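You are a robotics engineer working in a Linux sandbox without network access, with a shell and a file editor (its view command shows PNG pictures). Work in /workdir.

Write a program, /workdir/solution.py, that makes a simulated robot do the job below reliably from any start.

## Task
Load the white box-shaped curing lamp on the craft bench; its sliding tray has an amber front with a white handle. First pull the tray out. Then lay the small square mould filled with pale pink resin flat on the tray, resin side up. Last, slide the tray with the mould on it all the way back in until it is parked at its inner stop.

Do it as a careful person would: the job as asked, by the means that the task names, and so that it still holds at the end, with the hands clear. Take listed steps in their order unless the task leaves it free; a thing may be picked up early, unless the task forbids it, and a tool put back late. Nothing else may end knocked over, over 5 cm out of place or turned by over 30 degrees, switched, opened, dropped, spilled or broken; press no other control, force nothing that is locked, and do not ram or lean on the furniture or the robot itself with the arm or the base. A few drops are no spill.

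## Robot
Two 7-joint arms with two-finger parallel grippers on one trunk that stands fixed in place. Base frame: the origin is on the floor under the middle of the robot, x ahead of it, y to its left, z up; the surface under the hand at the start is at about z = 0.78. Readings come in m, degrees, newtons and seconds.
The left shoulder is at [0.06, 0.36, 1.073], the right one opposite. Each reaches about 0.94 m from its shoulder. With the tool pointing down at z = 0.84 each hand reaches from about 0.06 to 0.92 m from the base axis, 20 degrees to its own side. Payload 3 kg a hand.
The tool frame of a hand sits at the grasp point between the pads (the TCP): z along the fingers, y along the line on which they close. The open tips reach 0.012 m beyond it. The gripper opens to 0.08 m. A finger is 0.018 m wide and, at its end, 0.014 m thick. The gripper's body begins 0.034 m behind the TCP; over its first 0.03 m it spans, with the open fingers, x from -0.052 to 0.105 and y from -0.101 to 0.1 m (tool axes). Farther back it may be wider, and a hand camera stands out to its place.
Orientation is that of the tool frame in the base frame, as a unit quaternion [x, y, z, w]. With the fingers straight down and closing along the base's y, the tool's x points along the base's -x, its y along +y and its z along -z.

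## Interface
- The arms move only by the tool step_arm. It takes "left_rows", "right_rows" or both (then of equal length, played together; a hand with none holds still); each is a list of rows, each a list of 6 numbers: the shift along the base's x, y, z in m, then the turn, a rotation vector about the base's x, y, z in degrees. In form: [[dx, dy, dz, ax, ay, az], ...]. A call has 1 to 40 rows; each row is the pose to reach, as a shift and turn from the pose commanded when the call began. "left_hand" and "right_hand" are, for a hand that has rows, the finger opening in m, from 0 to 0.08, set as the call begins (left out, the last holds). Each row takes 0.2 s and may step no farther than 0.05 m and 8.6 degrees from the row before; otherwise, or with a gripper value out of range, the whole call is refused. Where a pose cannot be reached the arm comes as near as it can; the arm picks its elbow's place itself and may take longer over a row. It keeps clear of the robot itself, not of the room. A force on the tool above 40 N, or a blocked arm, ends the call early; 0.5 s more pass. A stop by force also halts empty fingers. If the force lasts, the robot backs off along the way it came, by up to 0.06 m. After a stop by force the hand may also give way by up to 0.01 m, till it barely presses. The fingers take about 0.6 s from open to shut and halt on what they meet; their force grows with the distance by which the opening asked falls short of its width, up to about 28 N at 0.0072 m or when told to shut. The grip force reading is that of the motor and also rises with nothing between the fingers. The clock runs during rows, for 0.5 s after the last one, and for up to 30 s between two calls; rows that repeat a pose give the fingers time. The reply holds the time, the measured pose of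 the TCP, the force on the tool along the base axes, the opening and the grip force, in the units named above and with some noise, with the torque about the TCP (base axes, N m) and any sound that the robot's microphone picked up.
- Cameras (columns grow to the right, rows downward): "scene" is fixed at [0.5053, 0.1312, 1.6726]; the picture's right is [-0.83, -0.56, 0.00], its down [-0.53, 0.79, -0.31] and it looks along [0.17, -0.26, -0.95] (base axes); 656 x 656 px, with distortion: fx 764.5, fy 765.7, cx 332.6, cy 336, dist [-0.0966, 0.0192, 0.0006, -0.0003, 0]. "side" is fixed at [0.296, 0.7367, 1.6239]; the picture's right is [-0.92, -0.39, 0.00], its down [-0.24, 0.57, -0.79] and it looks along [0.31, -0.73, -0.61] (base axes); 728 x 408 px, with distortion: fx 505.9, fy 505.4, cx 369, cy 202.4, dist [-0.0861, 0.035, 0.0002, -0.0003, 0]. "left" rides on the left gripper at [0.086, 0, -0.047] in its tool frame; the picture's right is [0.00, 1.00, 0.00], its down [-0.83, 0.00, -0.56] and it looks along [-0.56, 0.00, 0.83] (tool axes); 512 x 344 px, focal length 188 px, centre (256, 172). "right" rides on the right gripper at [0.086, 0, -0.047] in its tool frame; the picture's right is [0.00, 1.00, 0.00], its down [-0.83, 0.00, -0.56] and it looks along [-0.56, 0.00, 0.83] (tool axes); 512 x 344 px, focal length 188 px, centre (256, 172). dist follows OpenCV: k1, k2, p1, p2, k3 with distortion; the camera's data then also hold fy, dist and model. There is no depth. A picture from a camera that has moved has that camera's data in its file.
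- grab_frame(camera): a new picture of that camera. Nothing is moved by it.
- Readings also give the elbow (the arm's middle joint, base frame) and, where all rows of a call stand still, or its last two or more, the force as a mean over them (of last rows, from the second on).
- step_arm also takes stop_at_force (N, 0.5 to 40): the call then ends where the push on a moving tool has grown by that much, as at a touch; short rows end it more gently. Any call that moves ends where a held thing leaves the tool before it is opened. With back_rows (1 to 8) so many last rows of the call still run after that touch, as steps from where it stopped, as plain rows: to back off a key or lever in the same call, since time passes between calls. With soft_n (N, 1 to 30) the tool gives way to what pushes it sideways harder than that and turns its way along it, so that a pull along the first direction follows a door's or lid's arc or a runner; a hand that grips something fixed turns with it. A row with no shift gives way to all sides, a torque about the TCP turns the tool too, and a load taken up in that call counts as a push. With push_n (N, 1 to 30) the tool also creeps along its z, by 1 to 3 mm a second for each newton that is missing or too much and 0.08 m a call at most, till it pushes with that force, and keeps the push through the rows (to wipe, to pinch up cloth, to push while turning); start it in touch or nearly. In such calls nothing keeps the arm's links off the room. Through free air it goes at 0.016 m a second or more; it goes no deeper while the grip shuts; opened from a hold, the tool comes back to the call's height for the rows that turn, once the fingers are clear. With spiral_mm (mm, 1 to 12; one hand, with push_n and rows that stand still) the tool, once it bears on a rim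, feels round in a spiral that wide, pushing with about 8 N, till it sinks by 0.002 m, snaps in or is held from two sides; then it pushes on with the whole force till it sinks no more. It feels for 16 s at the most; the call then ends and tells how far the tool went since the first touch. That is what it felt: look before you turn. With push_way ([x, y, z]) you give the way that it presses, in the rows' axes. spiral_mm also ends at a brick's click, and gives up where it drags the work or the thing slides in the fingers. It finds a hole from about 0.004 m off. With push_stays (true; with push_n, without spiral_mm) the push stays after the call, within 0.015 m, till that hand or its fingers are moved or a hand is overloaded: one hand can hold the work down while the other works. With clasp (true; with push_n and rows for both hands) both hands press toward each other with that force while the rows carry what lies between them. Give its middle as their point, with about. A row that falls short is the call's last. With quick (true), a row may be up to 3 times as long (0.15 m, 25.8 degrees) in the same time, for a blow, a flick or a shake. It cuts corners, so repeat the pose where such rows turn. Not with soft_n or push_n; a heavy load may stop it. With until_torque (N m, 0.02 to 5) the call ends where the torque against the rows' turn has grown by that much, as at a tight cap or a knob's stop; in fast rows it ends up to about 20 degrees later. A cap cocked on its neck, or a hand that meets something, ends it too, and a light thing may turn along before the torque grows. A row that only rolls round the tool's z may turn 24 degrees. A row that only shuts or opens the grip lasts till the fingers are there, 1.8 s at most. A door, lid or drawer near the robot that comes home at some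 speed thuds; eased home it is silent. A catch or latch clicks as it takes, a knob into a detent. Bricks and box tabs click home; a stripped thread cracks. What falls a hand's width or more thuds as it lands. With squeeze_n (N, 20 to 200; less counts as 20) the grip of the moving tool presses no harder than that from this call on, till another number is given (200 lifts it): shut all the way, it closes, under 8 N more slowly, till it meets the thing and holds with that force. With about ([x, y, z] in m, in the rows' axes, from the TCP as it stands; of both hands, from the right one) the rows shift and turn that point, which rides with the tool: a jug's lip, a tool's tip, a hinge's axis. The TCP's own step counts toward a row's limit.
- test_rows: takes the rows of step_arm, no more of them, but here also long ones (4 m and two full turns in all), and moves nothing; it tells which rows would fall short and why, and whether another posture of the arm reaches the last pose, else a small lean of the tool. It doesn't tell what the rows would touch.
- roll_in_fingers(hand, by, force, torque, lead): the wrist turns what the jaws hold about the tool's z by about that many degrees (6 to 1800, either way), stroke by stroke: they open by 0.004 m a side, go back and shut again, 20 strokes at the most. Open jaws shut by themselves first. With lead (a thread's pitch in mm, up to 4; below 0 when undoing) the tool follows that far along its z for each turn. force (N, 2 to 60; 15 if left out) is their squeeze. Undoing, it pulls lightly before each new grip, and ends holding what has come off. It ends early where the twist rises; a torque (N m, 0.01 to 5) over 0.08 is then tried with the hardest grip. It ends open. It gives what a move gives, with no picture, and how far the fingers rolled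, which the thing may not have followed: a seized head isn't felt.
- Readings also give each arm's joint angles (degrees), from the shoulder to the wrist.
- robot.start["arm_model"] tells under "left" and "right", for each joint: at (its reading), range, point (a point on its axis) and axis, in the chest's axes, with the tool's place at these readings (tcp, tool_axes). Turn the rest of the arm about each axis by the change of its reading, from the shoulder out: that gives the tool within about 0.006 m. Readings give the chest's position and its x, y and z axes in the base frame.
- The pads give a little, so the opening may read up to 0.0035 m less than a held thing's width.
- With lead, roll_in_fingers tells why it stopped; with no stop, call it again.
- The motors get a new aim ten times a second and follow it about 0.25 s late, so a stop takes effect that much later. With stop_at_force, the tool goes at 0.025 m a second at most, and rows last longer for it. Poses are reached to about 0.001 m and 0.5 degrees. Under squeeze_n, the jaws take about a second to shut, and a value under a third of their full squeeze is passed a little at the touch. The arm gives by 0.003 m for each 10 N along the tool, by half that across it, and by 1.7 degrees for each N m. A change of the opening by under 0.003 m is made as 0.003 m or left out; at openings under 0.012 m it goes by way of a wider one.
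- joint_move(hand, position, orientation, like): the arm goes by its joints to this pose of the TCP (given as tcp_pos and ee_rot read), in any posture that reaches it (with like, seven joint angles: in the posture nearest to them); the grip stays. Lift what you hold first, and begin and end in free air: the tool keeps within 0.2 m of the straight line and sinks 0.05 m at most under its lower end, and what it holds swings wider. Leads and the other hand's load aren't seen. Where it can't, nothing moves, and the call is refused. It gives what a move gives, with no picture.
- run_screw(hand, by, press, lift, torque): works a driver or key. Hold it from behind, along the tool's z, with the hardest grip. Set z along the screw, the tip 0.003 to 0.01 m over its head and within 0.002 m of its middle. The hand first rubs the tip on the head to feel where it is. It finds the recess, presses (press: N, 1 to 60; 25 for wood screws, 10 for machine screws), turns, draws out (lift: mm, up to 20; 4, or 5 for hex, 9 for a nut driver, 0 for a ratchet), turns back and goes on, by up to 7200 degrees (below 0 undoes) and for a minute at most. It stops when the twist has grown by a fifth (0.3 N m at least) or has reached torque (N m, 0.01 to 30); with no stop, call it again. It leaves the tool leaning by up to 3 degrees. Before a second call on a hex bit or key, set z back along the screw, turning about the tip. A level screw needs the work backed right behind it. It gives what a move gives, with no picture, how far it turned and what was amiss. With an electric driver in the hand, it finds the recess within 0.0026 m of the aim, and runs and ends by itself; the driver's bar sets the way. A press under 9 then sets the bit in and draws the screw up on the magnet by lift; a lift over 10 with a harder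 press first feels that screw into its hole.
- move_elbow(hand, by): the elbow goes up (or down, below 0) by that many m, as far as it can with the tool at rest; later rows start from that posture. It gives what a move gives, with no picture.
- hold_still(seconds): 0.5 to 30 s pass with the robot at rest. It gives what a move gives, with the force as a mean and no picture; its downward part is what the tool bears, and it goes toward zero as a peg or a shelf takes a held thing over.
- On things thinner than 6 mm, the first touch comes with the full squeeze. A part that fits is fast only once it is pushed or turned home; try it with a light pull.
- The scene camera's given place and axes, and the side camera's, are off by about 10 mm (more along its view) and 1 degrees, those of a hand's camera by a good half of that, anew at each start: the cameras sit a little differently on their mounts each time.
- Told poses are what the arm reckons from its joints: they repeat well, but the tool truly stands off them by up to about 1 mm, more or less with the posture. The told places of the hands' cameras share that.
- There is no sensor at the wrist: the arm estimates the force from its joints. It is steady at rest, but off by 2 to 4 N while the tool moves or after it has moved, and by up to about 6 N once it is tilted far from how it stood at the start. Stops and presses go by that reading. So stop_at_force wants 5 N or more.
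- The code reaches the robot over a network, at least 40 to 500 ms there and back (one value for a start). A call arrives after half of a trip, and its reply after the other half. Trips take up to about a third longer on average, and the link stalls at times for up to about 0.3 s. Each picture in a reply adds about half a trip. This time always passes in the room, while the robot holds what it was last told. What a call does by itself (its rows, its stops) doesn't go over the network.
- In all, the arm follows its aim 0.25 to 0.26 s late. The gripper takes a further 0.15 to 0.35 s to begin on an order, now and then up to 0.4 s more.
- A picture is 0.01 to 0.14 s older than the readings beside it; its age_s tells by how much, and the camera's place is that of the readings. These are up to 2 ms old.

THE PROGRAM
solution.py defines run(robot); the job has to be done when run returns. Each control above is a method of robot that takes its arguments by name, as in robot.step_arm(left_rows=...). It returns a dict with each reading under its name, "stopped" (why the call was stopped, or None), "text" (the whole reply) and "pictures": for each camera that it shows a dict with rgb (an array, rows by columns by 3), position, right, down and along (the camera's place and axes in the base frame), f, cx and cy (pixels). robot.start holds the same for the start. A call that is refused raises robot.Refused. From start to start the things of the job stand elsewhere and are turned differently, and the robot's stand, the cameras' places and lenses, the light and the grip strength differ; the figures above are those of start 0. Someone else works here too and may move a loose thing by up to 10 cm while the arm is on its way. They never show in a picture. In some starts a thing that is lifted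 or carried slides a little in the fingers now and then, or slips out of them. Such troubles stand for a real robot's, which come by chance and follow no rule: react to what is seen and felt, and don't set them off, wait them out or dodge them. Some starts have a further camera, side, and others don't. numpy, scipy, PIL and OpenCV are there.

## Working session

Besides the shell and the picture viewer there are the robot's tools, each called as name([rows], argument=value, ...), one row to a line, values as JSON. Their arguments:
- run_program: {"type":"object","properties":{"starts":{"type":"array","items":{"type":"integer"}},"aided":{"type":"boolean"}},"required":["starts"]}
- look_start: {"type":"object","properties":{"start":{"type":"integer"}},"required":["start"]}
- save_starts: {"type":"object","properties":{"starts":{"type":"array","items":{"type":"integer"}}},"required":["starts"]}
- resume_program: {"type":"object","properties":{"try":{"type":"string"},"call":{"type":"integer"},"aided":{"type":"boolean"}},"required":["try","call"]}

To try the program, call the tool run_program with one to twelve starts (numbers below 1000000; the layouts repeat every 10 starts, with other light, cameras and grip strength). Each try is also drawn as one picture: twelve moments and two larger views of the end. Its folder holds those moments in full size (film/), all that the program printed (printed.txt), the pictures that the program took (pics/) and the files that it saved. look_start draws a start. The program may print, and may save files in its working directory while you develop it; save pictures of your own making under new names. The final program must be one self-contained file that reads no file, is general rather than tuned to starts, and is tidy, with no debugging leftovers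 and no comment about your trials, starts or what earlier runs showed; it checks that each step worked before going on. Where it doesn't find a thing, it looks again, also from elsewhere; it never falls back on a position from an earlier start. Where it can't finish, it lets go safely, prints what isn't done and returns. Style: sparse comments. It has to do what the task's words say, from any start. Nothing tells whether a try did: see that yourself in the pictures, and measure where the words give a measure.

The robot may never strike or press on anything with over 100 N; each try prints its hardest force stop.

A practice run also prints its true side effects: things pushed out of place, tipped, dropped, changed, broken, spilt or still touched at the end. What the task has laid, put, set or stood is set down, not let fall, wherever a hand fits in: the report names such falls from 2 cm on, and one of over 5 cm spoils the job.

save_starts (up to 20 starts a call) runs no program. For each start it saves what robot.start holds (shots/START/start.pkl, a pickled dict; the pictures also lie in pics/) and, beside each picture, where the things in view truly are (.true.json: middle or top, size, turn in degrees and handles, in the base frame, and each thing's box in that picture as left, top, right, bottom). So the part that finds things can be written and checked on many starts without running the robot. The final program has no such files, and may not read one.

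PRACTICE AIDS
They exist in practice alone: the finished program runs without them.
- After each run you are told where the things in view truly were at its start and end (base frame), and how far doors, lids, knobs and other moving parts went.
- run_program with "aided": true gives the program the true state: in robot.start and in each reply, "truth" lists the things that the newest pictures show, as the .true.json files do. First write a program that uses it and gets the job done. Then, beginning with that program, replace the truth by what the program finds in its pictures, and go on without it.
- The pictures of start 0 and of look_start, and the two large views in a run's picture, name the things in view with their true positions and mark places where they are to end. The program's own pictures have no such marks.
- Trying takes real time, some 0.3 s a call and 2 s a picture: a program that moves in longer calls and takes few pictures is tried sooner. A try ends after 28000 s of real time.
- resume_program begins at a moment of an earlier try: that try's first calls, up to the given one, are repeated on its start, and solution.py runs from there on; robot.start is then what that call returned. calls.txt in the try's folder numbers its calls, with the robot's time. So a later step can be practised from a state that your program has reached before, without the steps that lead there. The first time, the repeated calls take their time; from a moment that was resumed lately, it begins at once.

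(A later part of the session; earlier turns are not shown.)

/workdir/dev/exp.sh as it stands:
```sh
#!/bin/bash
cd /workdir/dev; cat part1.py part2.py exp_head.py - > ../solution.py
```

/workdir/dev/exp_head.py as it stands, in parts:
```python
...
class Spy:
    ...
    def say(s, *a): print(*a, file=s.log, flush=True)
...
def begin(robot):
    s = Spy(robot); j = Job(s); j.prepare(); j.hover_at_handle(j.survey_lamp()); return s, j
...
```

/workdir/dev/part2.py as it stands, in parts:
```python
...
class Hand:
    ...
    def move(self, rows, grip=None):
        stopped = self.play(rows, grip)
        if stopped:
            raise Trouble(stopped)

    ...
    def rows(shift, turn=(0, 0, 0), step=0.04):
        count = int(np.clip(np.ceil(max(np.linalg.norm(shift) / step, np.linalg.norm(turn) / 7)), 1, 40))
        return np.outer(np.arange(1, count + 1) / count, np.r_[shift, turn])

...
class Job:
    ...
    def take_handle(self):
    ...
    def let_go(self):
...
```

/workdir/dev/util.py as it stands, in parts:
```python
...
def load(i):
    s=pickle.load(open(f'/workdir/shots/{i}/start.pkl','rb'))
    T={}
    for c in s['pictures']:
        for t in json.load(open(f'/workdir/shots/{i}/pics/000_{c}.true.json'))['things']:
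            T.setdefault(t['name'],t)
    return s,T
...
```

```bash
cd /workdir; python3 - <<'P'
import re,glob
for d in sorted(glob.glob('runs/01[0-3]*')):
    out=[];x0=None
    for l in open(d+'/log.txt'):
        m=re.match(r'([\d.]+) (\w+) \[([-\d., ]+)\] F \[([-\d., ]+)\].* T([-\d.]+) \[([-\d., ]+)\] L\[([-\d., ]+)\] ([-\d.]+) t(\d+)',l)
        if not m: continue
        L=eval(m[7]);F=eval(m[4])
        if x0 is None: x0=L
        if m[2] in('stroke','grip','slide_tray'): out.append('%s%.0f:%.0f,%.0f,P%.0f%s'%('' if m[2]=='stroke' else m[2][0],1e3*float(m[5]),1e3*(L[0]-x0[0]),1e3*(L[1]-x0[1]),F[2],'t' if m[9]!='0' else ''))
        if m[2]=='let_go' and float(m[5])>0.1: break
    print(d[5:],' '.join(out))
P
```

```text
010_start28 s0:0,0,P0 g-0:0,0,P-0 -0:0,0,P10 12:0,0,P8 27:0,0,P9 42:0,0,P6 57:-1,0,P6 71:-1,0,P5 85:-2,-1,P5 101:-2,-1,P4 109:-2,-1,P3 113:-3,-1,P2 s114:-3,-1,P1 g114:-3,-1,P-1
010_start29 s0:0,0,P-1 g0:0,-1,P-3 -0:0,-1,P7 12:0,-1,P8 26:0,-1,P8 42:0,-1,P6 56:-1,-1,P4 71:-2,-1,P4t 86:-2,-1,P3t 100:-3,-1,P2t 109:-3,-2,P2 112:-4,-1,P2t s112:-4,-2,P0 g112:-4,-2,P-2
011_start12 s0:0,0,P2 s-0:0,0,P2 s-0:0,0,P1 g0:0,0,P1 -0:0,0,P11 13:0,0,P9 28:0,0,P11 42:0,0,P9 57:0,0,P8 72:-1,0,P6 87:-1,-1,P6 101:-2,-1,P5 109:-2,-1,P5 113:-2,-1,P5 s114:-2,-1,P3 g114:-2,-1,P-0
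011_start3 s0:0,0,P-1 s0:0,0,P0 s0:0,0,P-1 g0:0,0,P-1 -0:0,0,P8 12:0,0,P7 27:0,0,P7 42:0,0,P8 57:-1,0,P6 71:-1,0,P4 86:-2,0,P5t 101:-2,-1,P3t 109:-3,0,P2 113:-4,-1,P3 s114:-4,-1,P1 g114:-4,-1,P0
011_start5 s0:0,0,P0 s0:0,0,P1 s0:0,0,P0 g-0:0,0,P0 -0:0,0,P11 12:0,0,P9 27:0,0,P10 43:0,0,P9 57:-1,-1,P6 71:-2,-1,P5 87:-2,-1,P4 101:-3,-1,P4 108:-3,-1,P2 113:-3,-1,P2 s113:-3,-1,P-1 g113:-3,-1,P-1
011_start8 s0:0,0,P0 g-0:0,0,P0 -0:0,0,P10 13:0,0,P8 28:0,0,P10 43:0,0,P11 59:0,0,P9 73:0,0,P7 88:-1,-1,P6t 103:-1,-1,P4 109:-1,-1,P5 113:-2,-1,P6t s115:-1,-1,P4 g115:-1,-1,P1
012_start28 g0:0,0,P-0 -0:0,0,P8 6:0,0,P7 18:0,0,P6 33:0,0,P7 47:-1,0,P6 62:-1,0,P4 76:-2,-1,P3 90:-3,-1,P4 104:-4,-1,P1 111:-4,-1,P3 114:-4,-1,P2 s115:-5,-1,P-1 g115:-5,-1,P1
012_start5 g0:0,0,P1 -0:0,0,P11 5:0,0,P10 18:0,0,P9 33:0,0,P9 48:0,0,P7 63:0,0,P6 78:0,0,P5 92:0,0,P5 106:-1,0,P4t 110:-1,0,P4 s111:-1,0,P2 g111:-1,0,P0
012_start9 g0:0,0,P3 -0:0,0,P13 5:0,0,P9 17:0,0,P10 32:0,0,P10 46:0,0,P9 62:-1,0,P6 76:-1,-1,P4 90:-1,-1,P4 105:-2,-1,P5 110:-2,-1,P4t 113:-2,-1,P4 s114:-2,-1,P2 g114:-2,-1,P0
013_start28 g0:0,0,P-1 -0:0,0,P9 5:0,0,P9 17:0,0,P9 32:0,0,P9 47:-1,0,P7 61:-2,-1,P6 76:-2,-1,P4t 90:-2,-1,P5 105:-2,-1,P4 110:-3,-1,P4 113:-3,-1,P3 s114:-3,-1,P3 g114:-3,-1,P0
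013_start5 g0:0,-1,P1 -0:0,-1,P12 5:0,-1,P10 17:0,-1,P9 32:0,-1,P10 46:0,-1,P10 61:-1,-1,P8 76:-1,-1,P5 91:-2,-2,P5 106:-2,-2,P4 110:-3,-2,P4 113:-4,-2,P2 s113:-4,-2,P0 g113:-4,-2,P-1
```

```bash
cd /workdir; dev/exp.sh <<'E'
def run(robot):
    s, j = begin(robot); h = j.hand
    T = lambda: s.T['curing tray']['now']
    j.take_handle(); base = h.pos[0] + T(); lamp = lambda: 1e3 * (h.pos[0] + T() - base)
    h.move(h.rows([0, 0, -0.007], step=0.002)); h.move(h.rows(-0.012 * j.inward, step=0.003)); out = []; d = 0.007
    for nd in (0.003, 0.002, 0.001, 0.0):
        h.move(h.rows([0, 0, d - nd], step=0.002)); d = nd; t = T()
        h.move(h.rows(-0.003 * j.inward, step=0.002)); out.append('d%.0f: %.1f (P %.1f, lamp %.1f)' % (1e3 * d, 1e3 * (T() - t), s.last[h.side + '_force'][2], lamp()))
        if lamp() < -3.5: break
    s.say('grippy', *out)
    h.move(h.rows([0, 0, d - 0.007], step=0.002)); h.move(h.rows((T() + 0.001) * j.inward, step=0.003)); h.move(h.rows([0, 0, 0.007], step=0.002))
    h.move(h.rows(0.014 * j.inward, step=0.003)); s.say('shoved', '%.1f' % lamp(), T())
    h.move(h.rows([0, 0, -0.009], step=0.002)); h.move(h.rows(-0.003 * j.inward, step=0.002)); d = 0.009; out = []
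    for nd in (0.008, 0.007, 0.006, 0.005, 0.004, 0.003, 0.002, 0.001):
        h.move(h.rows([0, 0, d - nd], step=0.002)); d = nd; t = T()
        h.move(h.rows(-0.003 * j.inward, step=0.002)); out.append('d%.0f: %.1f (P %.1f)' % (1e3 * d, 1e3 * (T() - t), s.last[h.side + '_force'][2]))
        if T() - t < 0.0005: break
    s.say('slippy', *out)
    j.let_go()
E
```

```text
(no output)
```

run_program(starts=[3,5,8,12,28,29], aided=true)

```text
start 3: the program ran to its end; ended at 46 s after 32 calls; force stops 0; side effects: none; picture: runs/018_start3/film.png
truly, at the start (base frame, m): curing tray middle [0.894, -0.05, 0.797], slid to 0.0 (shut 0.0, open 0.115); filled resin mould middle [0.46, -0.019, 0.785], turned 148.0 degrees; curing tray bed top [0.915, -0.05, 0.789], turned -90.0 degrees; heart bead board middle [0.652, 0.175, 0.783], turned -76.0 degrees; label roll middle [0.688, 0.268, 0.805], turned -90.0 degrees; fish bead board middle [0.672, 0.075, 0.783], turned -109.0 degrees; label roll middle [0.638, 0.32, 0.805], turned -90.0 degrees; heat press heat dial middle [0.782, 0.176, 0.838], turned to 0.0 degrees (shut 0.0, open 180.0); rubber stamp middle [0.645, -0.36, 0.812], turned -112.0 degrees; brooch middle [0.642, -0.27, 0.785], turned -90.0 degrees; heat press switch middle [0.774, 0.315, 0.83], turned to -0.0 degrees (shut 0.0, open 20.0); spent label roll middle [0.648, 0.388, 0.805], turned -90.0 degrees; ink pad middle [0.73, -0.38, 0.787], turned -81.0 degrees; bangle middle [0.69, -0.2, 0.786], turned -90.0 degrees; order card middle [0.69, -0.5, 0.78], turned -90.0 degrees; ultrasonic cleaner start button middle [0.814, -0.328, 0.828], slid to -0.0 (shut 0.0, open 0.002)
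truly, at the end (base frame, m): curing tray middle [0.9, -0.051, 0.797], slid to 0.0067 (shut 0.0, open 0.115); filled resin mould middle [0.46, -0.019, 0.785], turned 148.0 degrees; uv lamp start button middle [0.907, -0.096, 0.865], slid to -0.0 (shut 0.0, open 0.002); uv lamp middle [0.947, -0.051, 0.822], turned -91.0 degrees; fish bead board middle [0.672, 0.075, 0.783], turned -109.0 degrees; bangle middle [0.69, -0.2, 0.786], turned -90.0 degrees; heat press heat dial middle [0.782, 0.176, 0.838], turned to 0.0 degrees (shut 0.0, open 180.0); ultrasonic cleaner middle [0.89, -0.3, 0.823], turned -90.0 degrees; ultrasonic cleaner lid middle [0.894, -0.3, 0.869], turned to -0.0 degrees (shut 0.0, open 100.0); ultrasonic cleaner start button middle [0.814, -0.328, 0.828], slid to -0.0 (shut 0.0, open 0.002); heart bead board middle [0.652, 0.175, 0.783], turned -76.0 degrees; brooch middle [0.642, -0.27, 0.785], turned -90.0 degrees; uv lamp cord middle [1.085, -0.093, 0.807]; heat press middle [0.883, 0.24, 0.821], turned -90.0 degrees; uv lamp plug middle [1.118, -0.11, 0.91], turned -90.0 degrees; heat press cord middle [1.074, 0.138, 0.807]
truly, parts that move: curing tray slides from 0 (shut) to 115 (open) mm: 0 at the start, 0 to 17.7 on the way, 6.7 at the end; heat press heat dial turns from 0 (shut) to 180 (open) degrees: 0 at the start, 0 to 0 on the way, 0 at the end; heat press switch turns from 0 (shut) to 20 (open) degrees: -0 at the start, -0 to -0 on the way, -0 at the end; ultrasonic cleaner start button slides from 0 (shut) to 2 (open) mm: -0 at the start, -0 to -0 on the way, -0 at the end; press lever turns from 0 (shut) to 32 (open) degrees: -0 at the start, -0 to -0 on the way, -0 at the end; calculator clear key slides from 0 (shut) to 2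 (open) mm: -0 at the start, -0 to -0 on the way, -0 at the end; ultrasonic cleaner lid turns from 0 (shut) to 100 (open) degrees: -0 at the start, -0 to -0 on the way, -0 at the end; uv lamp start button slides from 0 (shut) to 2 (open) mm: -0 at the start, -0 to -0 on the way, -0 at the end

start 5: the program ran to its end; ended at 45 s after 33 calls; force stops 0; side effects: none; picture: runs/018_start5/film.png
truly, at the start (base frame, m): curing tray middle [0.894, -0.05, 0.797], slid to 0.0 (shut 0.0, open 0.115); filled resin mould middle [0.605, -0.101, 0.785], turned 58.0 degrees; curing tray bed top [0.915, -0.05, 0.789], turned -90.0 degrees; brooch middle [0.642, -0.27, 0.785], turned -90.0 degrees; rubber stamp middle [0.645, -0.36, 0.812], turned -112.0 degrees; bangle middle [0.69, -0.2, 0.786], turned -90.0 degrees; label roll middle [0.638, 0.32, 0.805], turned -90.0 degrees; label roll middle [0.688, 0.268, 0.805], turned -90.0 degrees; ink pad middle [0.73, -0.38, 0.787], turned -81.0 degrees; heat press switch middle [0.774, 0.315, 0.83], turned to -0.0 degrees (shut 0.0, open 20.0); spent label roll middle [0.648, 0.388, 0.805], turned -90.0 degrees; heat press heat dial middle [0.782, 0.176, 0.838], turned to 0.0 degrees (shut 0.0, open 180.0); heart bead board middle [0.652, 0.175, 0.783], turned -76.0 degrees; ultrasonic cleaner start button middle [0.814, -0.328, 0.828], slid to -0.0 (shut 0.0, open 0.002); order card middle [0.69, -0.5, 0.78], turned -90.0 degrees; fish bead board middle [0.672, 0.075, 0.783], turned -109.0 degrees
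truly, at the end (base frame, m): curing tray middle [0.894, -0.051, 0.797], slid to 0.007 (shut 0.0, open 0.115); filled resin mould middle [0.605, -0.101, 0.785], turned 58.0 degrees; curing tray bed top [0.915, -0.051, 0.789], turned -91.0 degrees; uv lamp start button middle [0.901, -0.096, 0.865], slid to -0.0 (shut 0.0, open 0.002); uv lamp middle [0.942, -0.052, 0.822], turned -91.0 degrees; fish bead board middle [0.672, 0.075, 0.783], turned -109.0 degrees; bangle middle [0.69, -0.2, 0.786], turned -90.0 degrees; heat press heat dial middle [0.782, 0.176, 0.838], turned to 0.0 degrees (shut 0.0, open 180.0); ultrasonic cleaner middle [0.89, -0.3, 0.823], turned -90.0 degrees; ultrasonic cleaner lid middle [0.894, -0.3, 0.869], turned to -0.0 degrees (shut 0.0, open 100.0); ultrasonic cleaner start button middle [0.814, -0.328, 0.828], slid to -0.0 (shut 0.0, open 0.002); brooch middle [0.642, -0.27, 0.785], turned -90.0 degrees; heart bead board middle [0.652, 0.175, 0.783], turned -76.0 degrees; uv lamp cord middle [1.082, -0.092, 0.807]; heat press middle [0.883, 0.24, 0.821], turned -90.0 degrees; uv lamp plug middle [1.118, -0.11, 0.91], turned -90.0 degrees
truly, parts that move: curing tray slides from 0 (shut) to 115 (open) mm: 0 at the start, 0 to 19 on the way, 7 at the end; heat press switch turns from 0 (shut) to 20 (open) degrees: -0 at the start, -0 to -0 on the way, -0 at the end; heat press heat dial turns from 0 (shut) to 180 (open) degrees: 0 at the start, 0 to 0 on the way, 0 at the end; ultrasonic cleaner start button slides from 0 (shut) to 2 (open) mm: -0 at the start, -0 to -0 on the way, -0 at the end; ultrasonic cleaner lid turns from 0 (shut) to 100 (open) degrees: -0 at the start, -0 to -0 on the way, -0 at the end; press lever turns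 from 0 (shut) to 32 (open) degrees: -0 at the start, -0 to -0 on the way, -0 at the end; uv lamp start button slides from 0 (shut) to 2 (open) mm: -0 at the start, -0 to -0 on the way, -0 at the end

start 8: the program ran to its end; ended at 48 s after 37 calls; force stops 0; side effects: none; picture: runs/018_start8/film.png
truly, at the start (base frame, m): curing tray middle [0.944, -0.05, 0.797], slid to 0.0 (shut 0.0, open 0.115); filled resin mould middle [0.554, -0.043, 0.785], turned -21.0 degrees; heart bead board middle [0.702, 0.175, 0.783], turned -76.0 degrees; rubber stamp middle [0.695, -0.36, 0.812], turned -112.0 degrees; fish bead board middle [0.722, 0.075, 0.783], turned -109.0 degrees; brooch middle [0.692, -0.27, 0.785], turned -90.0 degrees; label roll middle [0.688, 0.32, 0.805], turned -90.0 degrees; label roll middle [0.738, 0.268, 0.805], turned -90.0 degrees; heat press heat dial middle [0.832, 0.176, 0.838], turned to 0.0 degrees (shut 0.0, open 180.0); bangle middle [0.74, -0.2, 0.786], turned -90.0 degrees; spent label roll middle [0.698, 0.388, 0.805], turned -90.0 degrees; ink pad middle [0.78, -0.38, 0.787], turned -81.0 degrees; heat press switch middle [0.824, 0.315, 0.83], turned to -0.0 degrees (shut 0.0, open 20.0); order card middle [0.74, -0.5, 0.78], turned -90.0 degrees; ultrasonic cleaner start button middle [0.864, -0.328, 0.828], slid to -0.0 (shut 0.0, open 0.002)
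truly, at the end (base frame, m): curing tray middle [0.945, -0.051, 0.797], slid to 0.0094 (shut 0.0, open 0.115); filled resin mould middle [0.554, -0.043, 0.785], turned -21.0 degrees; uv lamp start button middle [0.955, -0.096, 0.865], slid to -0.0 (shut 0.0, open 0.002); uv lamp middle [0.996, -0.051, 0.822], turned -90.0 degrees; fish bead board middle [0.722, 0.075, 0.783], turned -109.0 degrees; bangle middle [0.74, -0.2, 0.786], turned -90.0 degrees; heat press heat dial middle [0.832, 0.176, 0.838], turned to 0.0 degrees (shut 0.0, open 180.0); ultrasonic cleaner middle [0.94, -0.3, 0.823], turned -90.0 degrees; ultrasonic cleaner lid middle [0.944, -0.3, 0.869], turned to -0.0 degrees (shut 0.0, open 100.0); ultrasonic cleaner start button middle [0.864, -0.328, 0.828], slid to -0.0 (shut 0.0, open 0.002); heart bead board middle [0.702, 0.175, 0.783], turned -76.0 degrees; brooch middle [0.692, -0.27, 0.785], turned -90.0 degrees; uv lamp cord middle [1.134, -0.092, 0.807]; heat press middle [0.933, 0.24, 0.821], turned -90.0 degrees; uv lamp plug middle [1.168, -0.11, 0.91], turned -90.0 degrees; heat press cord middle [1.124, 0.138, 0.807]
truly, parts that move: curing tray slides from 0 (shut) to 115 (open) mm: 0 at the start, 0 to 22.6 on the way, 9.4 at the end; heat press heat dial turns from 0 (shut) to 180 (open) degrees: 0 at the start, 0 to 0 on the way, 0 at the end; heat press switch turns from 0 (shut) to 20 (open) degrees: -0 at the start, -0 to -0 on the way, -0 at the end; ultrasonic cleaner start button slides from 0 (shut) to 2 (open) mm: -0 at the start, -0 to -0 on the way, -0 at the end; press lever turns from 0 (shut) to 32 (open) degrees: -0 at the start, -0 to -0 on the way, -0 at the end; ultrasonic cleaner lid turns from 0 (shut) to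 100 (open) degrees: -0 at the start, -0 to -0 on the way, -0 at the end; uv lamp start button slides from 0 (shut) to 2 (open) mm: -0 at the start, -0 to -0 on the way, -0 at the end

start 12: the program ran to its end; ended at 45 s after 34 calls; force stops 0; side effects: none; picture: runs/018_start12/film.png
truly, at the start (base frame, m): curing tray middle [0.894, 0.0, 0.797], slid to 0.0 (shut 0.0, open 0.115); filled resin mould middle [0.58, -0.082, 0.785], turned -47.0 degrees; rubber stamp middle [0.645, -0.31, 0.812], turned -112.0 degrees; brooch middle [0.642, -0.22, 0.785], turned -90.0 degrees; ink pad middle [0.73, -0.33, 0.787], turned -81.0 degrees; heart bead board middle [0.652, 0.225, 0.783], turned -76.0 degrees; order card middle [0.69, -0.45, 0.78], turned -90.0 degrees; fish bead board middle [0.672, 0.125, 0.783], turned -109.0 degrees; ultrasonic cleaner start button middle [0.814, -0.278, 0.828], slid to -0.0 (shut 0.0, open 0.002); label roll middle [0.688, 0.318, 0.805], turned -90.0 degrees; label roll middle [0.638, 0.37, 0.805], turned -90.0 degrees; bangle middle [0.69, -0.15, 0.786], turned -90.0 degrees; heat press heat dial middle [0.782, 0.226, 0.838], turned to 0.0 degrees (shut 0.0, open 180.0); calculator clear key middle [0.639, -0.567, 0.798], slid to -0.0 (shut 0.0, open 0.002); calculator one key middle [0.666, -0.567, 0.798], slid to -0.0 (shut 0.0, open 0.002); calculator four key middle [0.693, -0.567, 0.798], slid to -0.0 (shut 0.0, open 0.002)
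truly, at the end (base frame, m): curing tray middle [0.893, -0.002, 0.797], slid to 0.0083 (shut 0.0, open 0.115); filled resin mould middle [0.58, -0.082, 0.785], turned -47.0 degrees; uv lamp start button middle [0.901, -0.047, 0.865], slid to -0.0 (shut 0.0, open 0.002); uv lamp middle [0.942, -0.003, 0.822], turned -91.0 degrees; fish bead board middle [0.672, 0.125, 0.783], turned -109.0 degrees; bangle middle [0.69, -0.15, 0.786], turned -90.0 degrees; heat press heat dial middle [0.782, 0.226, 0.838], turned to 0.0 degrees (shut 0.0, open 180.0); ultrasonic cleaner middle [0.89, -0.25, 0.823], turned -90.0 degrees; ultrasonic cleaner lid middle [0.894, -0.25, 0.869], turned to -0.0 degrees (shut 0.0, open 100.0); ultrasonic cleaner start button middle [0.814, -0.278, 0.828], slid to -0.0 (shut 0.0, open 0.002); brooch middle [0.642, -0.22, 0.785], turned -90.0 degrees; heart bead board middle [0.652, 0.225, 0.783], turned -76.0 degrees; uv lamp cord middle [1.082, -0.044, 0.807]; heat press middle [0.883, 0.29, 0.821], turned -90.0 degrees; uv lamp plug middle [1.118, -0.06, 0.91], turned -90.0 degrees; heat press cord middle [1.074, 0.188, 0.807]
truly, parts that move: curing tray slides from 0 (shut) to 115 (open) mm: 0 at the start, 0 to 16.8 on the way, 8.3 at the end; ultrasonic cleaner start button slides from 0 (shut) to 2 (open) mm: -0 at the start, -0 to -0 on the way, -0 at the end; heat press heat dial turns from 0 (shut) to 180 (open) degrees: 0 at the start, 0 to 0 on the way, 0 at the end; calculator clear key slides from 0 (shut) to 2 (open) mm: -0 at the start, -0 to -0 on the way, -0 at the end; calculator one key slides from 0 (shut) to 2 (open) mm: -0 at the start, -0 to -0 on the way, -0 at the end; calculator four key slides from 0 (shut) to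 2 (open) mm: -0 at the start, -0 to -0 on the way, -0 at the end; ultrasonic cleaner lid turns from 0 (shut) to 100 (open) degrees: -0 at the start, -0 to -0 on the way, -0 at the end; calculator seven key slides from 0 (shut) to 2 (open) mm: -0 at the start, -0 to -0 on the way, -0 at the end

start 28: the program ran to its end; ended at 49 s after 31 calls; force stops 0; side effects: none; picture: runs/018_start28/film.png
truly, at the start (base frame, m): curing tray middle [0.944, -0.05, 0.797], slid to 0.0 (shut 0.0, open 0.115); filled resin mould middle [0.554, -0.043, 0.785], turned -21.0 degrees; heart bead board middle [0.702, 0.175, 0.783], turned -76.0 degrees; label roll middle [0.738, 0.268, 0.805], turned -90.0 degrees; label roll middle [0.688, 0.32, 0.805], turned -90.0 degrees; fish bead board middle [0.722, 0.075, 0.783], turned -109.0 degrees; heat press heat dial middle [0.832, 0.176, 0.838], turned to 0.0 degrees (shut 0.0, open 180.0); spent label roll middle [0.698, 0.388, 0.805], turned -90.0 degrees; heat press switch middle [0.824, 0.315, 0.83], turned to -0.0 degrees (shut 0.0, open 20.0); brooch middle [0.692, -0.27, 0.785], turned -90.0 degrees; rubber stamp middle [0.695, -0.36, 0.812], turned -112.0 degrees; bangle middle [0.74, -0.2, 0.786], turned -90.0 degrees; pin back middle [0.71, 0.475, 0.786], turned -90.0 degrees; heat press middle [0.933, 0.24, 0.821], turned -90.0 degrees; ink pad middle [0.78, -0.38, 0.787], turned -81.0 degrees; ultrasonic cleaner start button middle [0.864, -0.328, 0.828], slid to -0.0 (shut 0.0, open 0.002)
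truly, at the end (base frame, m): curing tray middle [0.946, -0.051, 0.797], slid to 0.0099 (shut 0.0, open 0.115); filled resin mould middle [0.554, -0.043, 0.785], turned -21.0 degrees; uv lamp start button middle [0.956, -0.096, 0.865], slid to -0.0 (shut 0.0, open 0.002); uv lamp middle [0.997, -0.052, 0.822], turned -91.0 degrees; fish bead board middle [0.722, 0.075, 0.783], turned -109.0 degrees; bangle middle [0.74, -0.2, 0.786], turned -90.0 degrees; heat press heat dial middle [0.832, 0.176, 0.838], turned to 0.0 degrees (shut 0.0, open 180.0); ultrasonic cleaner middle [0.94, -0.3, 0.823], turned -90.0 degrees; ultrasonic cleaner lid middle [0.944, -0.3, 0.869], turned to -0.0 degrees (shut 0.0, open 100.0); heart bead board middle [0.702, 0.175, 0.783], turned -76.0 degrees; ultrasonic cleaner start button middle [0.864, -0.328, 0.828], slid to -0.0 (shut 0.0, open 0.002); brooch middle [0.692, -0.27, 0.785], turned -90.0 degrees; uv lamp cord middle [1.135, -0.093, 0.807]; heat press middle [0.933, 0.24, 0.821], turned -90.0 degrees; uv lamp plug middle [1.168, -0.11, 0.91], turned -90.0 degrees; heat press cord middle [1.124, 0.138, 0.807]
truly, parts that move: curing tray slides from 0 (shut) to 115 (open) mm: 0 at the start, 0 to 17.6 on the way, 9.9 at the end; heat press heat dial turns from 0 (shut) to 180 (open) degrees: 0 at the start, 0 to 0 on the way, 0 at the end; heat press switch turns from 0 (shut) to 20 (open) degrees: -0 at the start, -0 to -0 on the way, -0 at the end; ultrasonic cleaner start button slides from 0 (shut) to 2 (open) mm: -0 at the start, -0 to -0 on the way, -0 at the end; press lever turns from 0 (shut) to 32 (open) degrees: -0 at the start, -0 to -0 on the way, -0 at the end; ultrasonic cleaner lid turns from 0 (shut) to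 100 (open) degrees: -0 at the start, -0 to -0 on the way, -0 at the end; uv lamp start button slides from 0 (shut) to 2 (open) mm: -0 at the start, -0 to -0 on the way, -0 at the end

start 29: the program ran to its end; ended at 40 s after 27 calls; force stops 0; side effects: none; picture: runs/018_start29/film.png
truly, at the start (base frame, m): curing tray middle [0.894, 0.0, 0.797], slid to 0.0 (shut 0.0, open 0.115); filled resin mould middle [0.545, -0.102, 0.785], turned 113.0 degrees; rubber stamp middle [0.645, -0.31, 0.812], turned -112.0 degrees; brooch middle [0.642, -0.22, 0.785], turned -90.0 degrees; ink pad middle [0.73, -0.33, 0.787], turned -81.0 degrees; ultrasonic cleaner start button middle [0.814, -0.278, 0.828], slid to -0.0 (shut 0.0, open 0.002); bangle middle [0.69, -0.15, 0.786], turned -90.0 degrees; order card middle [0.69, -0.45, 0.78], turned -90.0 degrees; ultrasonic cleaner lid middle [0.894, -0.25, 0.869], turned to -0.0 degrees (shut 0.0, open 100.0); heart bead board middle [0.652, 0.225, 0.783], turned -76.0 degrees; label roll middle [0.688, 0.318, 0.805], turned -90.0 degrees; label roll middle [0.638, 0.37, 0.805], turned -90.0 degrees; heat press heat dial middle [0.782, 0.226, 0.838], turned to 0.0 degrees (shut 0.0, open 180.0); ultrasonic cleaner middle [0.89, -0.25, 0.823], turned -90.0 degrees; fish bead board middle [0.672, 0.125, 0.783], turned -109.0 degrees; calculator clear key middle [0.639, -0.567, 0.798], slid to -0.0 (shut 0.0, open 0.002)
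truly, at the end (base frame, m): curing tray middle [0.9, 0.0, 0.797], slid to 0.0005 (shut 0.0, open 0.115); filled resin mould middle [0.545, -0.102, 0.785], turned 113.0 degrees; curing tray bed top [0.921, 0.0, 0.789], turned -90.0 degrees; uv lamp start button middle [0.901, -0.045, 0.865], slid to -0.0 (shut 0.0, open 0.002); uv lamp middle [0.941, 0.0, 0.822], turned -90.0 degrees; fish bead board middle [0.672, 0.125, 0.783], turned -109.0 degrees; bangle middle [0.69, -0.15, 0.786], turned -90.0 degrees; heat press heat dial middle [0.782, 0.226, 0.838], turned to 0.0 degrees (shut 0.0, open 180.0); ultrasonic cleaner middle [0.89, -0.25, 0.823], turned -90.0 degrees; ultrasonic cleaner lid middle [0.894, -0.25, 0.869], turned to -0.0 degrees (shut 0.0, open 100.0); ultrasonic cleaner start button middle [0.814, -0.278, 0.828], slid to -0.0 (shut 0.0, open 0.002); uv lamp cord middle [1.081, -0.041, 0.807]; heart bead board middle [0.652, 0.225, 0.783], turned -76.0 degrees; brooch middle [0.642, -0.22, 0.785], turned -90.0 degrees; heat press middle [0.883, 0.29, 0.821], turned -90.0 degrees; uv lamp plug middle [1.118, -0.06, 0.91], turned -90.0 degrees
truly, parts that move: curing tray slides from 0 (shut) to 115 (open) mm: 0 at the start, 0 to 14.2 on the way, 0.5 at the end; ultrasonic cleaner start button slides from 0 (shut) to 2 (open) mm: -0 at the start, -0 to -0 on the way, -0 at the end; ultrasonic cleaner lid turns from 0 (shut) to 100 (open) degrees: -0 at the start, -0 to -0 on the way, -0 at the end; heat press heat dial turns from 0 (shut) to 180 (open) degrees: 0 at the start, 0 to 0 on the way, 0 at the end; calculator clear key slides from 0 (shut) to 2 (open) mm: -0 at the start, -0 to -0 on the way, -0 at the end; calculator one key slides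 from 0 (shut) to 2 (open) mm: -0 at the start, -0 to -0 on the way, -0 at the end; calculator four key slides from 0 (shut) to 2 (open) mm: -0 at the start, -0 to -0 on the way, -0 at the end; calculator seven key slides from 0 (shut) to 2 (open) mm: -0 at the start, -0 to -0 on the way, -0 at the end
```

```bash
cd /workdir; for d in runs/018*; do echo $d; cat $d/log.txt; done
```

```text
runs/018_start12
grippy d3: 2.7 (P 0.2, lamp 0.1) d2: 2.2 (P -0.3, lamp -0.9) d1: 1.0 (P -0.2, lamp -3.0) d0: 0.4 (P -0.4, lamp -6.4)
shoved 10.0 0.0023
slippy d8: 2.6 (P 10.3) d7: 3.0 (P 7.3) d6: 0.1 (P 6.8)
runs/018_start28
grippy d3: 3.5 (P 3.7, lamp -0.2) d2: 2.1 (P 1.1, lamp -0.3) d1: 0.7 (P 0.8, lamp -2.7) d0: 0.4 (P 0.3, lamp -5.8)
shoved 16.6 0.0085
slippy d8: 1.7 (P 8.7) d7: 0.2 (P 7.0)
runs/018_start29
grippy d3: 2.8 (P 2.4, lamp -0.2) d2: 1.5 (P 0.4, lamp -1.9) d1: 0.5 (P 0.5, lamp -4.4)
shoved 8.7 -0.0
slippy d8: 0.1 (P 8.1)
runs/018_start3
grippy d3: 2.9 (P 1.9, lamp -0.2) d2: 2.3 (P -0.4, lamp -0.5) d1: 1.4 (P -0.5, lamp -2.5) d0: 0.3 (P -0.7, lamp -6.1)
shoved 14.6 0.0069
slippy d8: 0.2 (P 9.0)
runs/018_start5
grippy d3: 2.5 (P 3.4, lamp -0.1) d2: 2.1 (P 2.4, lamp -0.4) d1: 1.0 (P 2.1, lamp -1.8) d0: 1.9 (P 1.3, lamp -3.1)
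shoved 9.2 -0.0
slippy d8: 2.3 (P 10.4) d7: 3.1 (P 9.9) d6: 0.2 (P 8.9)
runs/018_start8
grippy d3: 3.0 (P 3.9, lamp -0.3) d2: 3.4 (P 2.0, lamp -0.2) d1: 2.7 (P 2.0, lamp -0.4) d0: 2.9 (P -0.4, lamp -0.3)
shoved 13.3 -0.0
slippy d8: 2.4 (P 8.9) d7: 2.2 (P 7.8) d6: 1.4 (P 6.8) d5: 0.4 (P 4.5)
```

```bash
cd /workdir; python3 - <<'P'
import pickle,numpy as np,glob
from scipy.spatial.transform import Rotation as R
for d in ['013_start5','012_start5','012_start28','011_start8','012_start9']:
    S=pickle.load(open(f'runs/{d}/shots.pkl','rb')); print(d); n=0
    for s in S:
        if s['tag'] not in('follow_lamp','hover_at_handle'): continue
        st=s['state']; M=R.from_quat(st['right_ee_rot']).as_matrix(); y=-M[:,1]
        yaw=np.degrees(np.arctan2(-y[0],y[1])); roll=np.degrees(np.arcsin(y[2])); pitch=np.degrees(np.arccos(-M[2,2]))
        t=s['truth']['curing tray']; l=s['truth']['uv lamp']
        print('  %-6s open %5.1f tcp %s yaw %5.2f roll %5.2f pitch %4.1f est %5.2f F %s Tq %s lamp %s %s'%(s['tag'][:6],1e3*t['now'],st['right_tcp_pos'],yaw,roll,pitch,np.degrees(s['est'][9]),st['right_force'],st['right_torque'],l['centre'][:2],l['yaw']))
        n+=1
        if s['tag']=='hover_at_handle' and n>3: break
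P
```

```text
013_start5
  hover_ open   0.0 tcp [0.8024, -0.0498, 0.8503] yaw -0.44 roll -0.20 pitch 40.2 est -0.23 F [2.2, 1.9, 0.1] Tq [-0.17, 0.37, -0.2] lamp [0.935, -0.05] -90.0
  follow open  -0.0 tcp [0.8358, -0.0503, 0.8142] yaw -0.21 roll  0.09 pitch 45.6 est -0.27 F [-3.9, -0.6, 11.5] Tq [-0.19, 0.12, -0.18] lamp [0.935, -0.051] -90.0
  follow open   5.5 tcp [0.8305, -0.0504, 0.814] yaw -0.17 roll  0.19 pitch 45.7 est -0.10 F [5.9, 1.8, 10.2] Tq [-0.19, 0.33, -0.05] lamp [0.935, -0.051] -90.0
  follow open  17.2 tcp [0.8185, -0.0504, 0.8138] yaw -0.08 roll  0.41 pitch 45.8 est -0.17 F [4.4, 0.2, 9.1] Tq [-0.05, 0.14, 0.13] lamp [0.935, -0.051] -90.0
  follow open  32.2 tcp [0.8034, -0.0504, 0.8139] yaw -0.03 roll  0.51 pitch 45.8 est -0.34 F [6.7, 0.4, 9.6] Tq [0.03, 0.21, 0.09] lamp [0.935, -0.051] -90.0
  follow open  46.4 tcp [0.7888, -0.0505, 0.814] yaw  0.07 roll  0.47 pitch 44.6 est -0.17 F [7.0, 2.1, 9.9] Tq [-0.09, 0.3, 0.01] lamp [0.935, -0.051] -90.0
  follow open  61.4 tcp [0.7731, -0.0503, 0.814] yaw -0.09 roll  0.40 pitch 43.3 est -0.25 F [3.1, 1.0, 7.6] Tq [-0.19, 0.11, -0.22] lamp [0.934, -0.051] -90.0
  follow open  76.5 tcp [0.7577, -0.05, 0.8141] yaw  0.06 roll  0.47 pitch 41.9 est -0.29 F [7.5, 2.6, 5.3] Tq [-0.19, 0.34, -0.21] lamp [0.934, -0.051] -90.0
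  follow open  91.0 tcp [0.7423, -0.0498, 0.8135] yaw  0.05 roll  0.47 pitch 40.9 est -0.30 F [7.6, 2.6, 4.8] Tq [-0.08, 0.44, -0.15] lamp [0.933, -0.052] -90.0
  follow open 105.7 tcp [0.7275, -0.0498, 0.8133] yaw  0.12 roll  0.32 pitch 40.8 est -0.31 F [4.3, 2.4, 4.5] Tq [0.06, 0.05, 0.07] lamp [0.933, -0.052] -90.0
  follow open 110.1 tcp [0.7224, -0.0498, 0.8132] yaw  0.16 roll  0.43 pitch 40.6 est -0.31 F [5.8, 2.9, 4.5] Tq [-0.06, 0.46, 0.05] lamp [0.932, -0.052] -90.0
  hover_ open 113.3 tcp [0.684, -0.0499, 0.8508] yaw -0.80 roll -0.19 pitch 40.3 est -0.79 F [0.0, 0.8, -0.2] Tq [-0.01, 0.18, -0.09] lamp [0.931, -0.052] -90.0
012_start5
  hover_ open   0.0 tcp [0.7964, -0.0487, 0.8503] yaw -0.08 roll -0.22 pitch 40.2 est -0.15 F [0.6, 0.9, 0.1] Tq [-0.21, 0.32, -0.09] lamp [0.935, -0.05] -90.0
  follow open  -0.0 tcp [0.8311, -0.0489, 0.8149] yaw  0.28 roll -0.23 pitch 40.5 est -0.00 F [-2.9, -0.5, 11.0] Tq [-0.23, 0.25, -0.13] lamp [0.935, -0.05] -90.0
  follow open   5.1 tcp [0.8259, -0.0486, 0.8149] yaw  0.32 roll -0.12 pitch 40.7 est -0.33 F [4.7, 2.2, 9.6] Tq [-0.19, 0.1, -0.11] lamp [0.935, -0.05] -90.0
  follow open  17.7 tcp [0.8134, -0.0488, 0.8148] yaw  0.32 roll -0.12 pitch 40.7 est -0.37 F [6.6, 1.6, 8.6] Tq [-0.09, 0.09, -0.04] lamp [0.935, -0.05] -90.0
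  follow open  32.8 tcp [0.7983, -0.0487, 0.8147] yaw  0.25 roll  0.03 pitch 40.2 est -0.33 F [6.2, 0.5, 9.0] Tq [-0.1, 0.19, 0.01] lamp [0.935, -0.05] -90.0
  follow open  48.4 tcp [0.7826, -0.0485, 0.8146] yaw  0.18 roll  0.18 pitch 39.2 est -0.32 F [5.7, 1.3, 7.0] Tq [-0.16, 0.34, 0.03] lamp [0.935, -0.05] -90.0
  follow open  62.9 tcp [0.7679, -0.0485, 0.8149] yaw  0.44 roll  0.21 pitch 37.7 est -0.35 F [5.4, 1.2, 5.5] Tq [0.14, 0.14, 0.0] lamp [0.935, -0.05] -90.0
  follow open  77.8 tcp [0.7531, -0.0483, 0.8148] yaw  0.29 roll  0.15 pitch 36.3 est -0.35 F [6.0, 1.3, 5.4] Tq [0.0, 0.21, -0.12] lamp [0.935, -0.05] -90.0
  follow open  92.5 tcp [0.7384, -0.0482, 0.8147] yaw  0.29 roll  0.15 pitch 35.6 est -0.36 F [6.8, 0.9, 4.6] Tq [0.08, 0.3, -0.06] lamp [0.935, -0.05] -90.0
  follow open 106.5 tcp [0.7241, -0.0483, 0.8144] yaw  0.40 roll  0.11 pitch 35.6 est -0.35 F [4.6, 1.8, 4.0] Tq [-0.15, 0.17, -0.02] lamp [0.934, -0.05] -90.0
  hover_ open 110.9 tcp [0.6911, -0.0472, 0.8509] yaw -0.51 roll -0.06 pitch 40.2 est -0.31 F [2.2, 1.2, 1.1] Tq [-0.15, 0.36, -0.17] lamp [0.934, -0.05] -90.0
012_start28
  hover_ open   0.0 tcp [0.8532, -0.0499, 0.8505] yaw -0.62 roll -0.02 pitch 40.2 est -0.58 F [-0.5, -1.0, 0.1] Tq [-0.01, 0.02, 0.2] lamp [0.985, -0.05] -90.0
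  follow open  -0.0 tcp [0.8866, -0.051, 0.8143] yaw -0.51 roll -0.06 pitch 40.4 est -0.31 F [-6.7, -5.0, 8.5] Tq [0.08, -0.07, 0.18] lamp [0.985, -0.05] -90.0
  follow open   6.3 tcp [0.8805, -0.0512, 0.814] yaw -0.36 roll  0.01 pitch 40.6 est -0.38 F [4.2, -2.9, 6.7] Tq [0.34, -0.02, 0.27] lamp [0.985, -0.05] -90.0
  follow open  17.6 tcp [0.869, -0.0509, 0.814] yaw -0.21 roll  0.08 pitch 40.6 est -0.36 F [4.6, -3.7, 6.3] Tq [0.32, 0.01, 0.29] lamp [0.985, -0.05] -90.0
  follow open  33.4 tcp [0.8531, -0.051, 0.814] yaw -0.18 roll  0.19 pitch 40.2 est -0.42 F [4.4, -3.3, 6.6] Tq [0.15, -0.07, 0.06] lamp [0.985, -0.05] -90.0
  follow open  47.2 tcp [0.8383, -0.0506, 0.814] yaw -0.22 roll  0.08 pitch 38.8 est -0.39 F [4.5, -1.7, 5.7] Tq [0.05, -0.15, 0.3] lamp [0.984, -0.05] -90.0
  follow open  62.5 tcp [0.8234, -0.0505, 0.814] yaw -0.03 roll  0.25 pitch 37.6 est -0.47 F [4.2, -3.0, 4.5] Tq [0.19, -0.09, 0.38] lamp [0.984, -0.05] -90.0
  follow open  75.8 tcp [0.8081, -0.0497, 0.8139] yaw -0.18 roll  0.18 pitch 36.2 est -0.47 F [4.8, -1.7, 2.6] Tq [0.44, -0.01, 0.34] lamp [0.983, -0.051] -91.0
  follow open  90.2 tcp [0.7933, -0.0499, 0.8139] yaw -0.04 roll  0.25 pitch 35.5 est -0.51 F [4.1, -1.7, 3.6] Tq [0.37, -0.05, 0.16] lamp [0.982, -0.051] -91.0
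  follow open 104.2 tcp [0.778, -0.0496, 0.8134] yaw -0.07 roll  0.14 pitch 35.2 est -0.50 F [4.3, -1.1, 1.3] Tq [0.59, -0.02, 0.07] lamp [0.981, -0.051] -91.0
  follow open 110.7 tcp [0.7717, -0.0495, 0.8136] yaw -0.07 roll  0.14 pitch 35.2 est -0.51 F [3.7, -1.0, 3.0] Tq [0.52, -0.06, 0.03] lamp [0.981, -0.051] -91.0
  hover_ open 114.8 tcp [0.7344, -0.0482, 0.8515] yaw -0.91 roll -0.15 pitch 40.5 est -1.06 F [-0.6, -1.8, -0.1] Tq [0.17, -0.03, 0.15] lamp [0.98, -0.051] -91.0
011_start8
  hover_ open   0.0 tcp [0.8518, -0.05, 0.8505] yaw -0.18 roll  0.19 pitch 39.9 est -0.13 F [-1.4, 0.3, 0.3] Tq [0.19, -0.26, 0.25] lamp [0.985, -0.05] -90.0
  follow open  13.2 tcp [0.8723, -0.0508, 0.8131] yaw  0.36 roll -0.01 pitch 40.7 est  0.11 F [0.1, -3.2, 8.5] Tq [0.4, -0.52, 0.3] lamp [0.985, -0.05] -90.0
  follow open  28.1 tcp [0.8573, -0.0508, 0.8126] yaw  0.51 roll  0.05 pitch 40.9 est  0.30 F [0.5, -0.3, 10.0] Tq [0.12, -0.28, 0.04] lamp [0.985, -0.05] -90.0
  follow open  43.3 tcp [0.8421, -0.0505, 0.813] yaw  0.44 roll  0.21 pitch 39.9 est  0.11 F [2.1, -0.9, 11.0] Tq [0.35, -0.31, 0.19] lamp [0.985, -0.05] -90.0
  follow open  59.1 tcp [0.8261, -0.0505, 0.8132] yaw  0.48 roll  0.32 pitch 38.4 est  0.47 F [2.5, -1.0, 8.9] Tq [0.32, -0.18, 0.19] lamp [0.985, -0.05] -90.0
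  follow open  73.0 tcp [0.8121, -0.0505, 0.8127] yaw  0.51 roll  0.43 pitch 37.1 est  0.34 F [1.0, -1.7, 6.6] Tq [0.65, -0.34, 0.24] lamp [0.985, -0.05] -90.0
  follow open  88.3 tcp [0.7961, -0.0497, 0.8124] yaw  0.29 roll  0.51 pitch 35.9 est  0.35 F [1.1, -0.5, 6.0] Tq [0.53, -0.29, 0.02] lamp [0.984, -0.051] -90.0
  follow open 102.8 tcp [0.7814, -0.0497, 0.8122] yaw  0.25 roll  0.40 pitch 35.7 est -0.01 F [1.2, -0.3, 4.3] Tq [0.76, -0.37, 0.14] lamp [0.984, -0.051] -90.0
  follow open 109.5 tcp [0.775, -0.0498, 0.8123] yaw  0.25 roll  0.40 pitch 35.7 est  0.01 F [1.4, 2.2, 4.7] Tq [0.64, -0.22, 0.19] lamp [0.984, -0.051] -90.0
  follow open 113.4 tcp [0.7708, -0.0498, 0.8119] yaw  0.25 roll  0.40 pitch 35.7 est  0.05 F [2.1, 0.9, 5.7] Tq [0.54, -0.28, 0.26] lamp [0.983, -0.051] -90.0
  hover_ open 114.7 tcp [0.7333, -0.0501, 0.85] yaw -0.08 roll -0.22 pitch 40.3 est -0.43 F [-0.7, 1.4, 0.5] Tq [0.03, -0.14, -0.17] lamp [0.984, -0.051] -90.0
012_start9
  hover_ open   0.0 tcp [0.8017, -0.0013, 0.8511] yaw -0.11 roll  0.04 pitch 40.2 est -0.38 F [-0.1, 0.0, -0.6] Tq [-0.25, 0.0, 0.03] lamp [0.935, 0.0] -90.0
  follow open  -0.0 tcp [0.8354, 0.0002, 0.8155] yaw -0.66 roll -0.12 pitch 40.4 est -0.34 F [-4.1, -3.4, 12.9] Tq [-0.32, 0.11, 0.05] lamp [0.935, 0.0] -90.0
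  follow open   4.9 tcp [0.8305, 0.0002, 0.8153] yaw -0.51 roll -0.06 pitch 40.6 est -0.38 F [4.3, -0.6, 9.4] Tq [-0.29, -0.01, 0.07] lamp [0.935, 0.0] -90.0
  follow open  16.9 tcp [0.8186, 0.0003, 0.8152] yaw -0.47 roll  0.05 pitch 40.6 est -0.48 F [4.3, 0.5, 10.2] Tq [-0.36, -0.16, 0.04] lamp [0.935, 0.0] -90.0
  follow open  31.7 tcp [0.8036, 0.0004, 0.8153] yaw -0.47 roll  0.05 pitch 40.2 est -0.44 F [3.6, 1.1, 10.4] Tq [-0.27, -0.06, 0.05] lamp [0.935, 0.0] -90.0
  follow open  46.5 tcp [0.7888, 0.0001, 0.8153] yaw -0.29 roll  0.22 pitch 39.2 est -0.39 F [4.5, -2.3, 9.0] Tq [-0.03, -0.02, 0.13] lamp [0.935, 0.0] -90.0
  follow open  61.9 tcp [0.7728, 0.0002, 0.8148] yaw -0.29 roll  0.22 pitch 37.9 est -0.38 F [5.3, 0.8, 5.8] Tq [-0.09, 0.03, 0.0] lamp [0.934, 0.0] -90.0
  follow open  76.5 tcp [0.758, 0.0004, 0.8153] yaw -0.15 roll  0.29 pitch 36.7 est -0.42 F [2.9, -0.1, 4.5] Tq [-0.06, -0.23, 0.05] lamp [0.934, -0.001] -90.0
  follow open  90.4 tcp [0.7434, 0.0012, 0.8154] yaw -0.37 roll  0.36 pitch 35.5 est -0.43 F [4.0, -1.2, 4.4] Tq [-0.05, -0.14, 0.23] lamp [0.934, -0.001] -91.0
  follow open 105.3 tcp [0.7283, 0.0013, 0.8149] yaw -0.37 roll  0.36 pitch 35.5 est -0.44 F [3.3, -1.0, 4.7] Tq [-0.13, -0.14, 0.21] lamp [0.933, -0.001] -91.0
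  follow open 110.1 tcp [0.7231, 0.0012, 0.8147] yaw -0.33 roll  0.47 pitch 35.6 est -0.44 F [4.2, -0.2, 4.5] Tq [-0.09, -0.1, 0.13] lamp [0.933, -0.001] -91.0
  hover_ open 113.6 tcp [0.6845, 0.0033, 0.852] yaw -1.16 roll  0.18 pitch 40.1 est -0.96 F [0.6, -0.5, -0.3] Tq [-0.13, 0.0, 0.06] lamp [0.933, -0.001] -91.0
```

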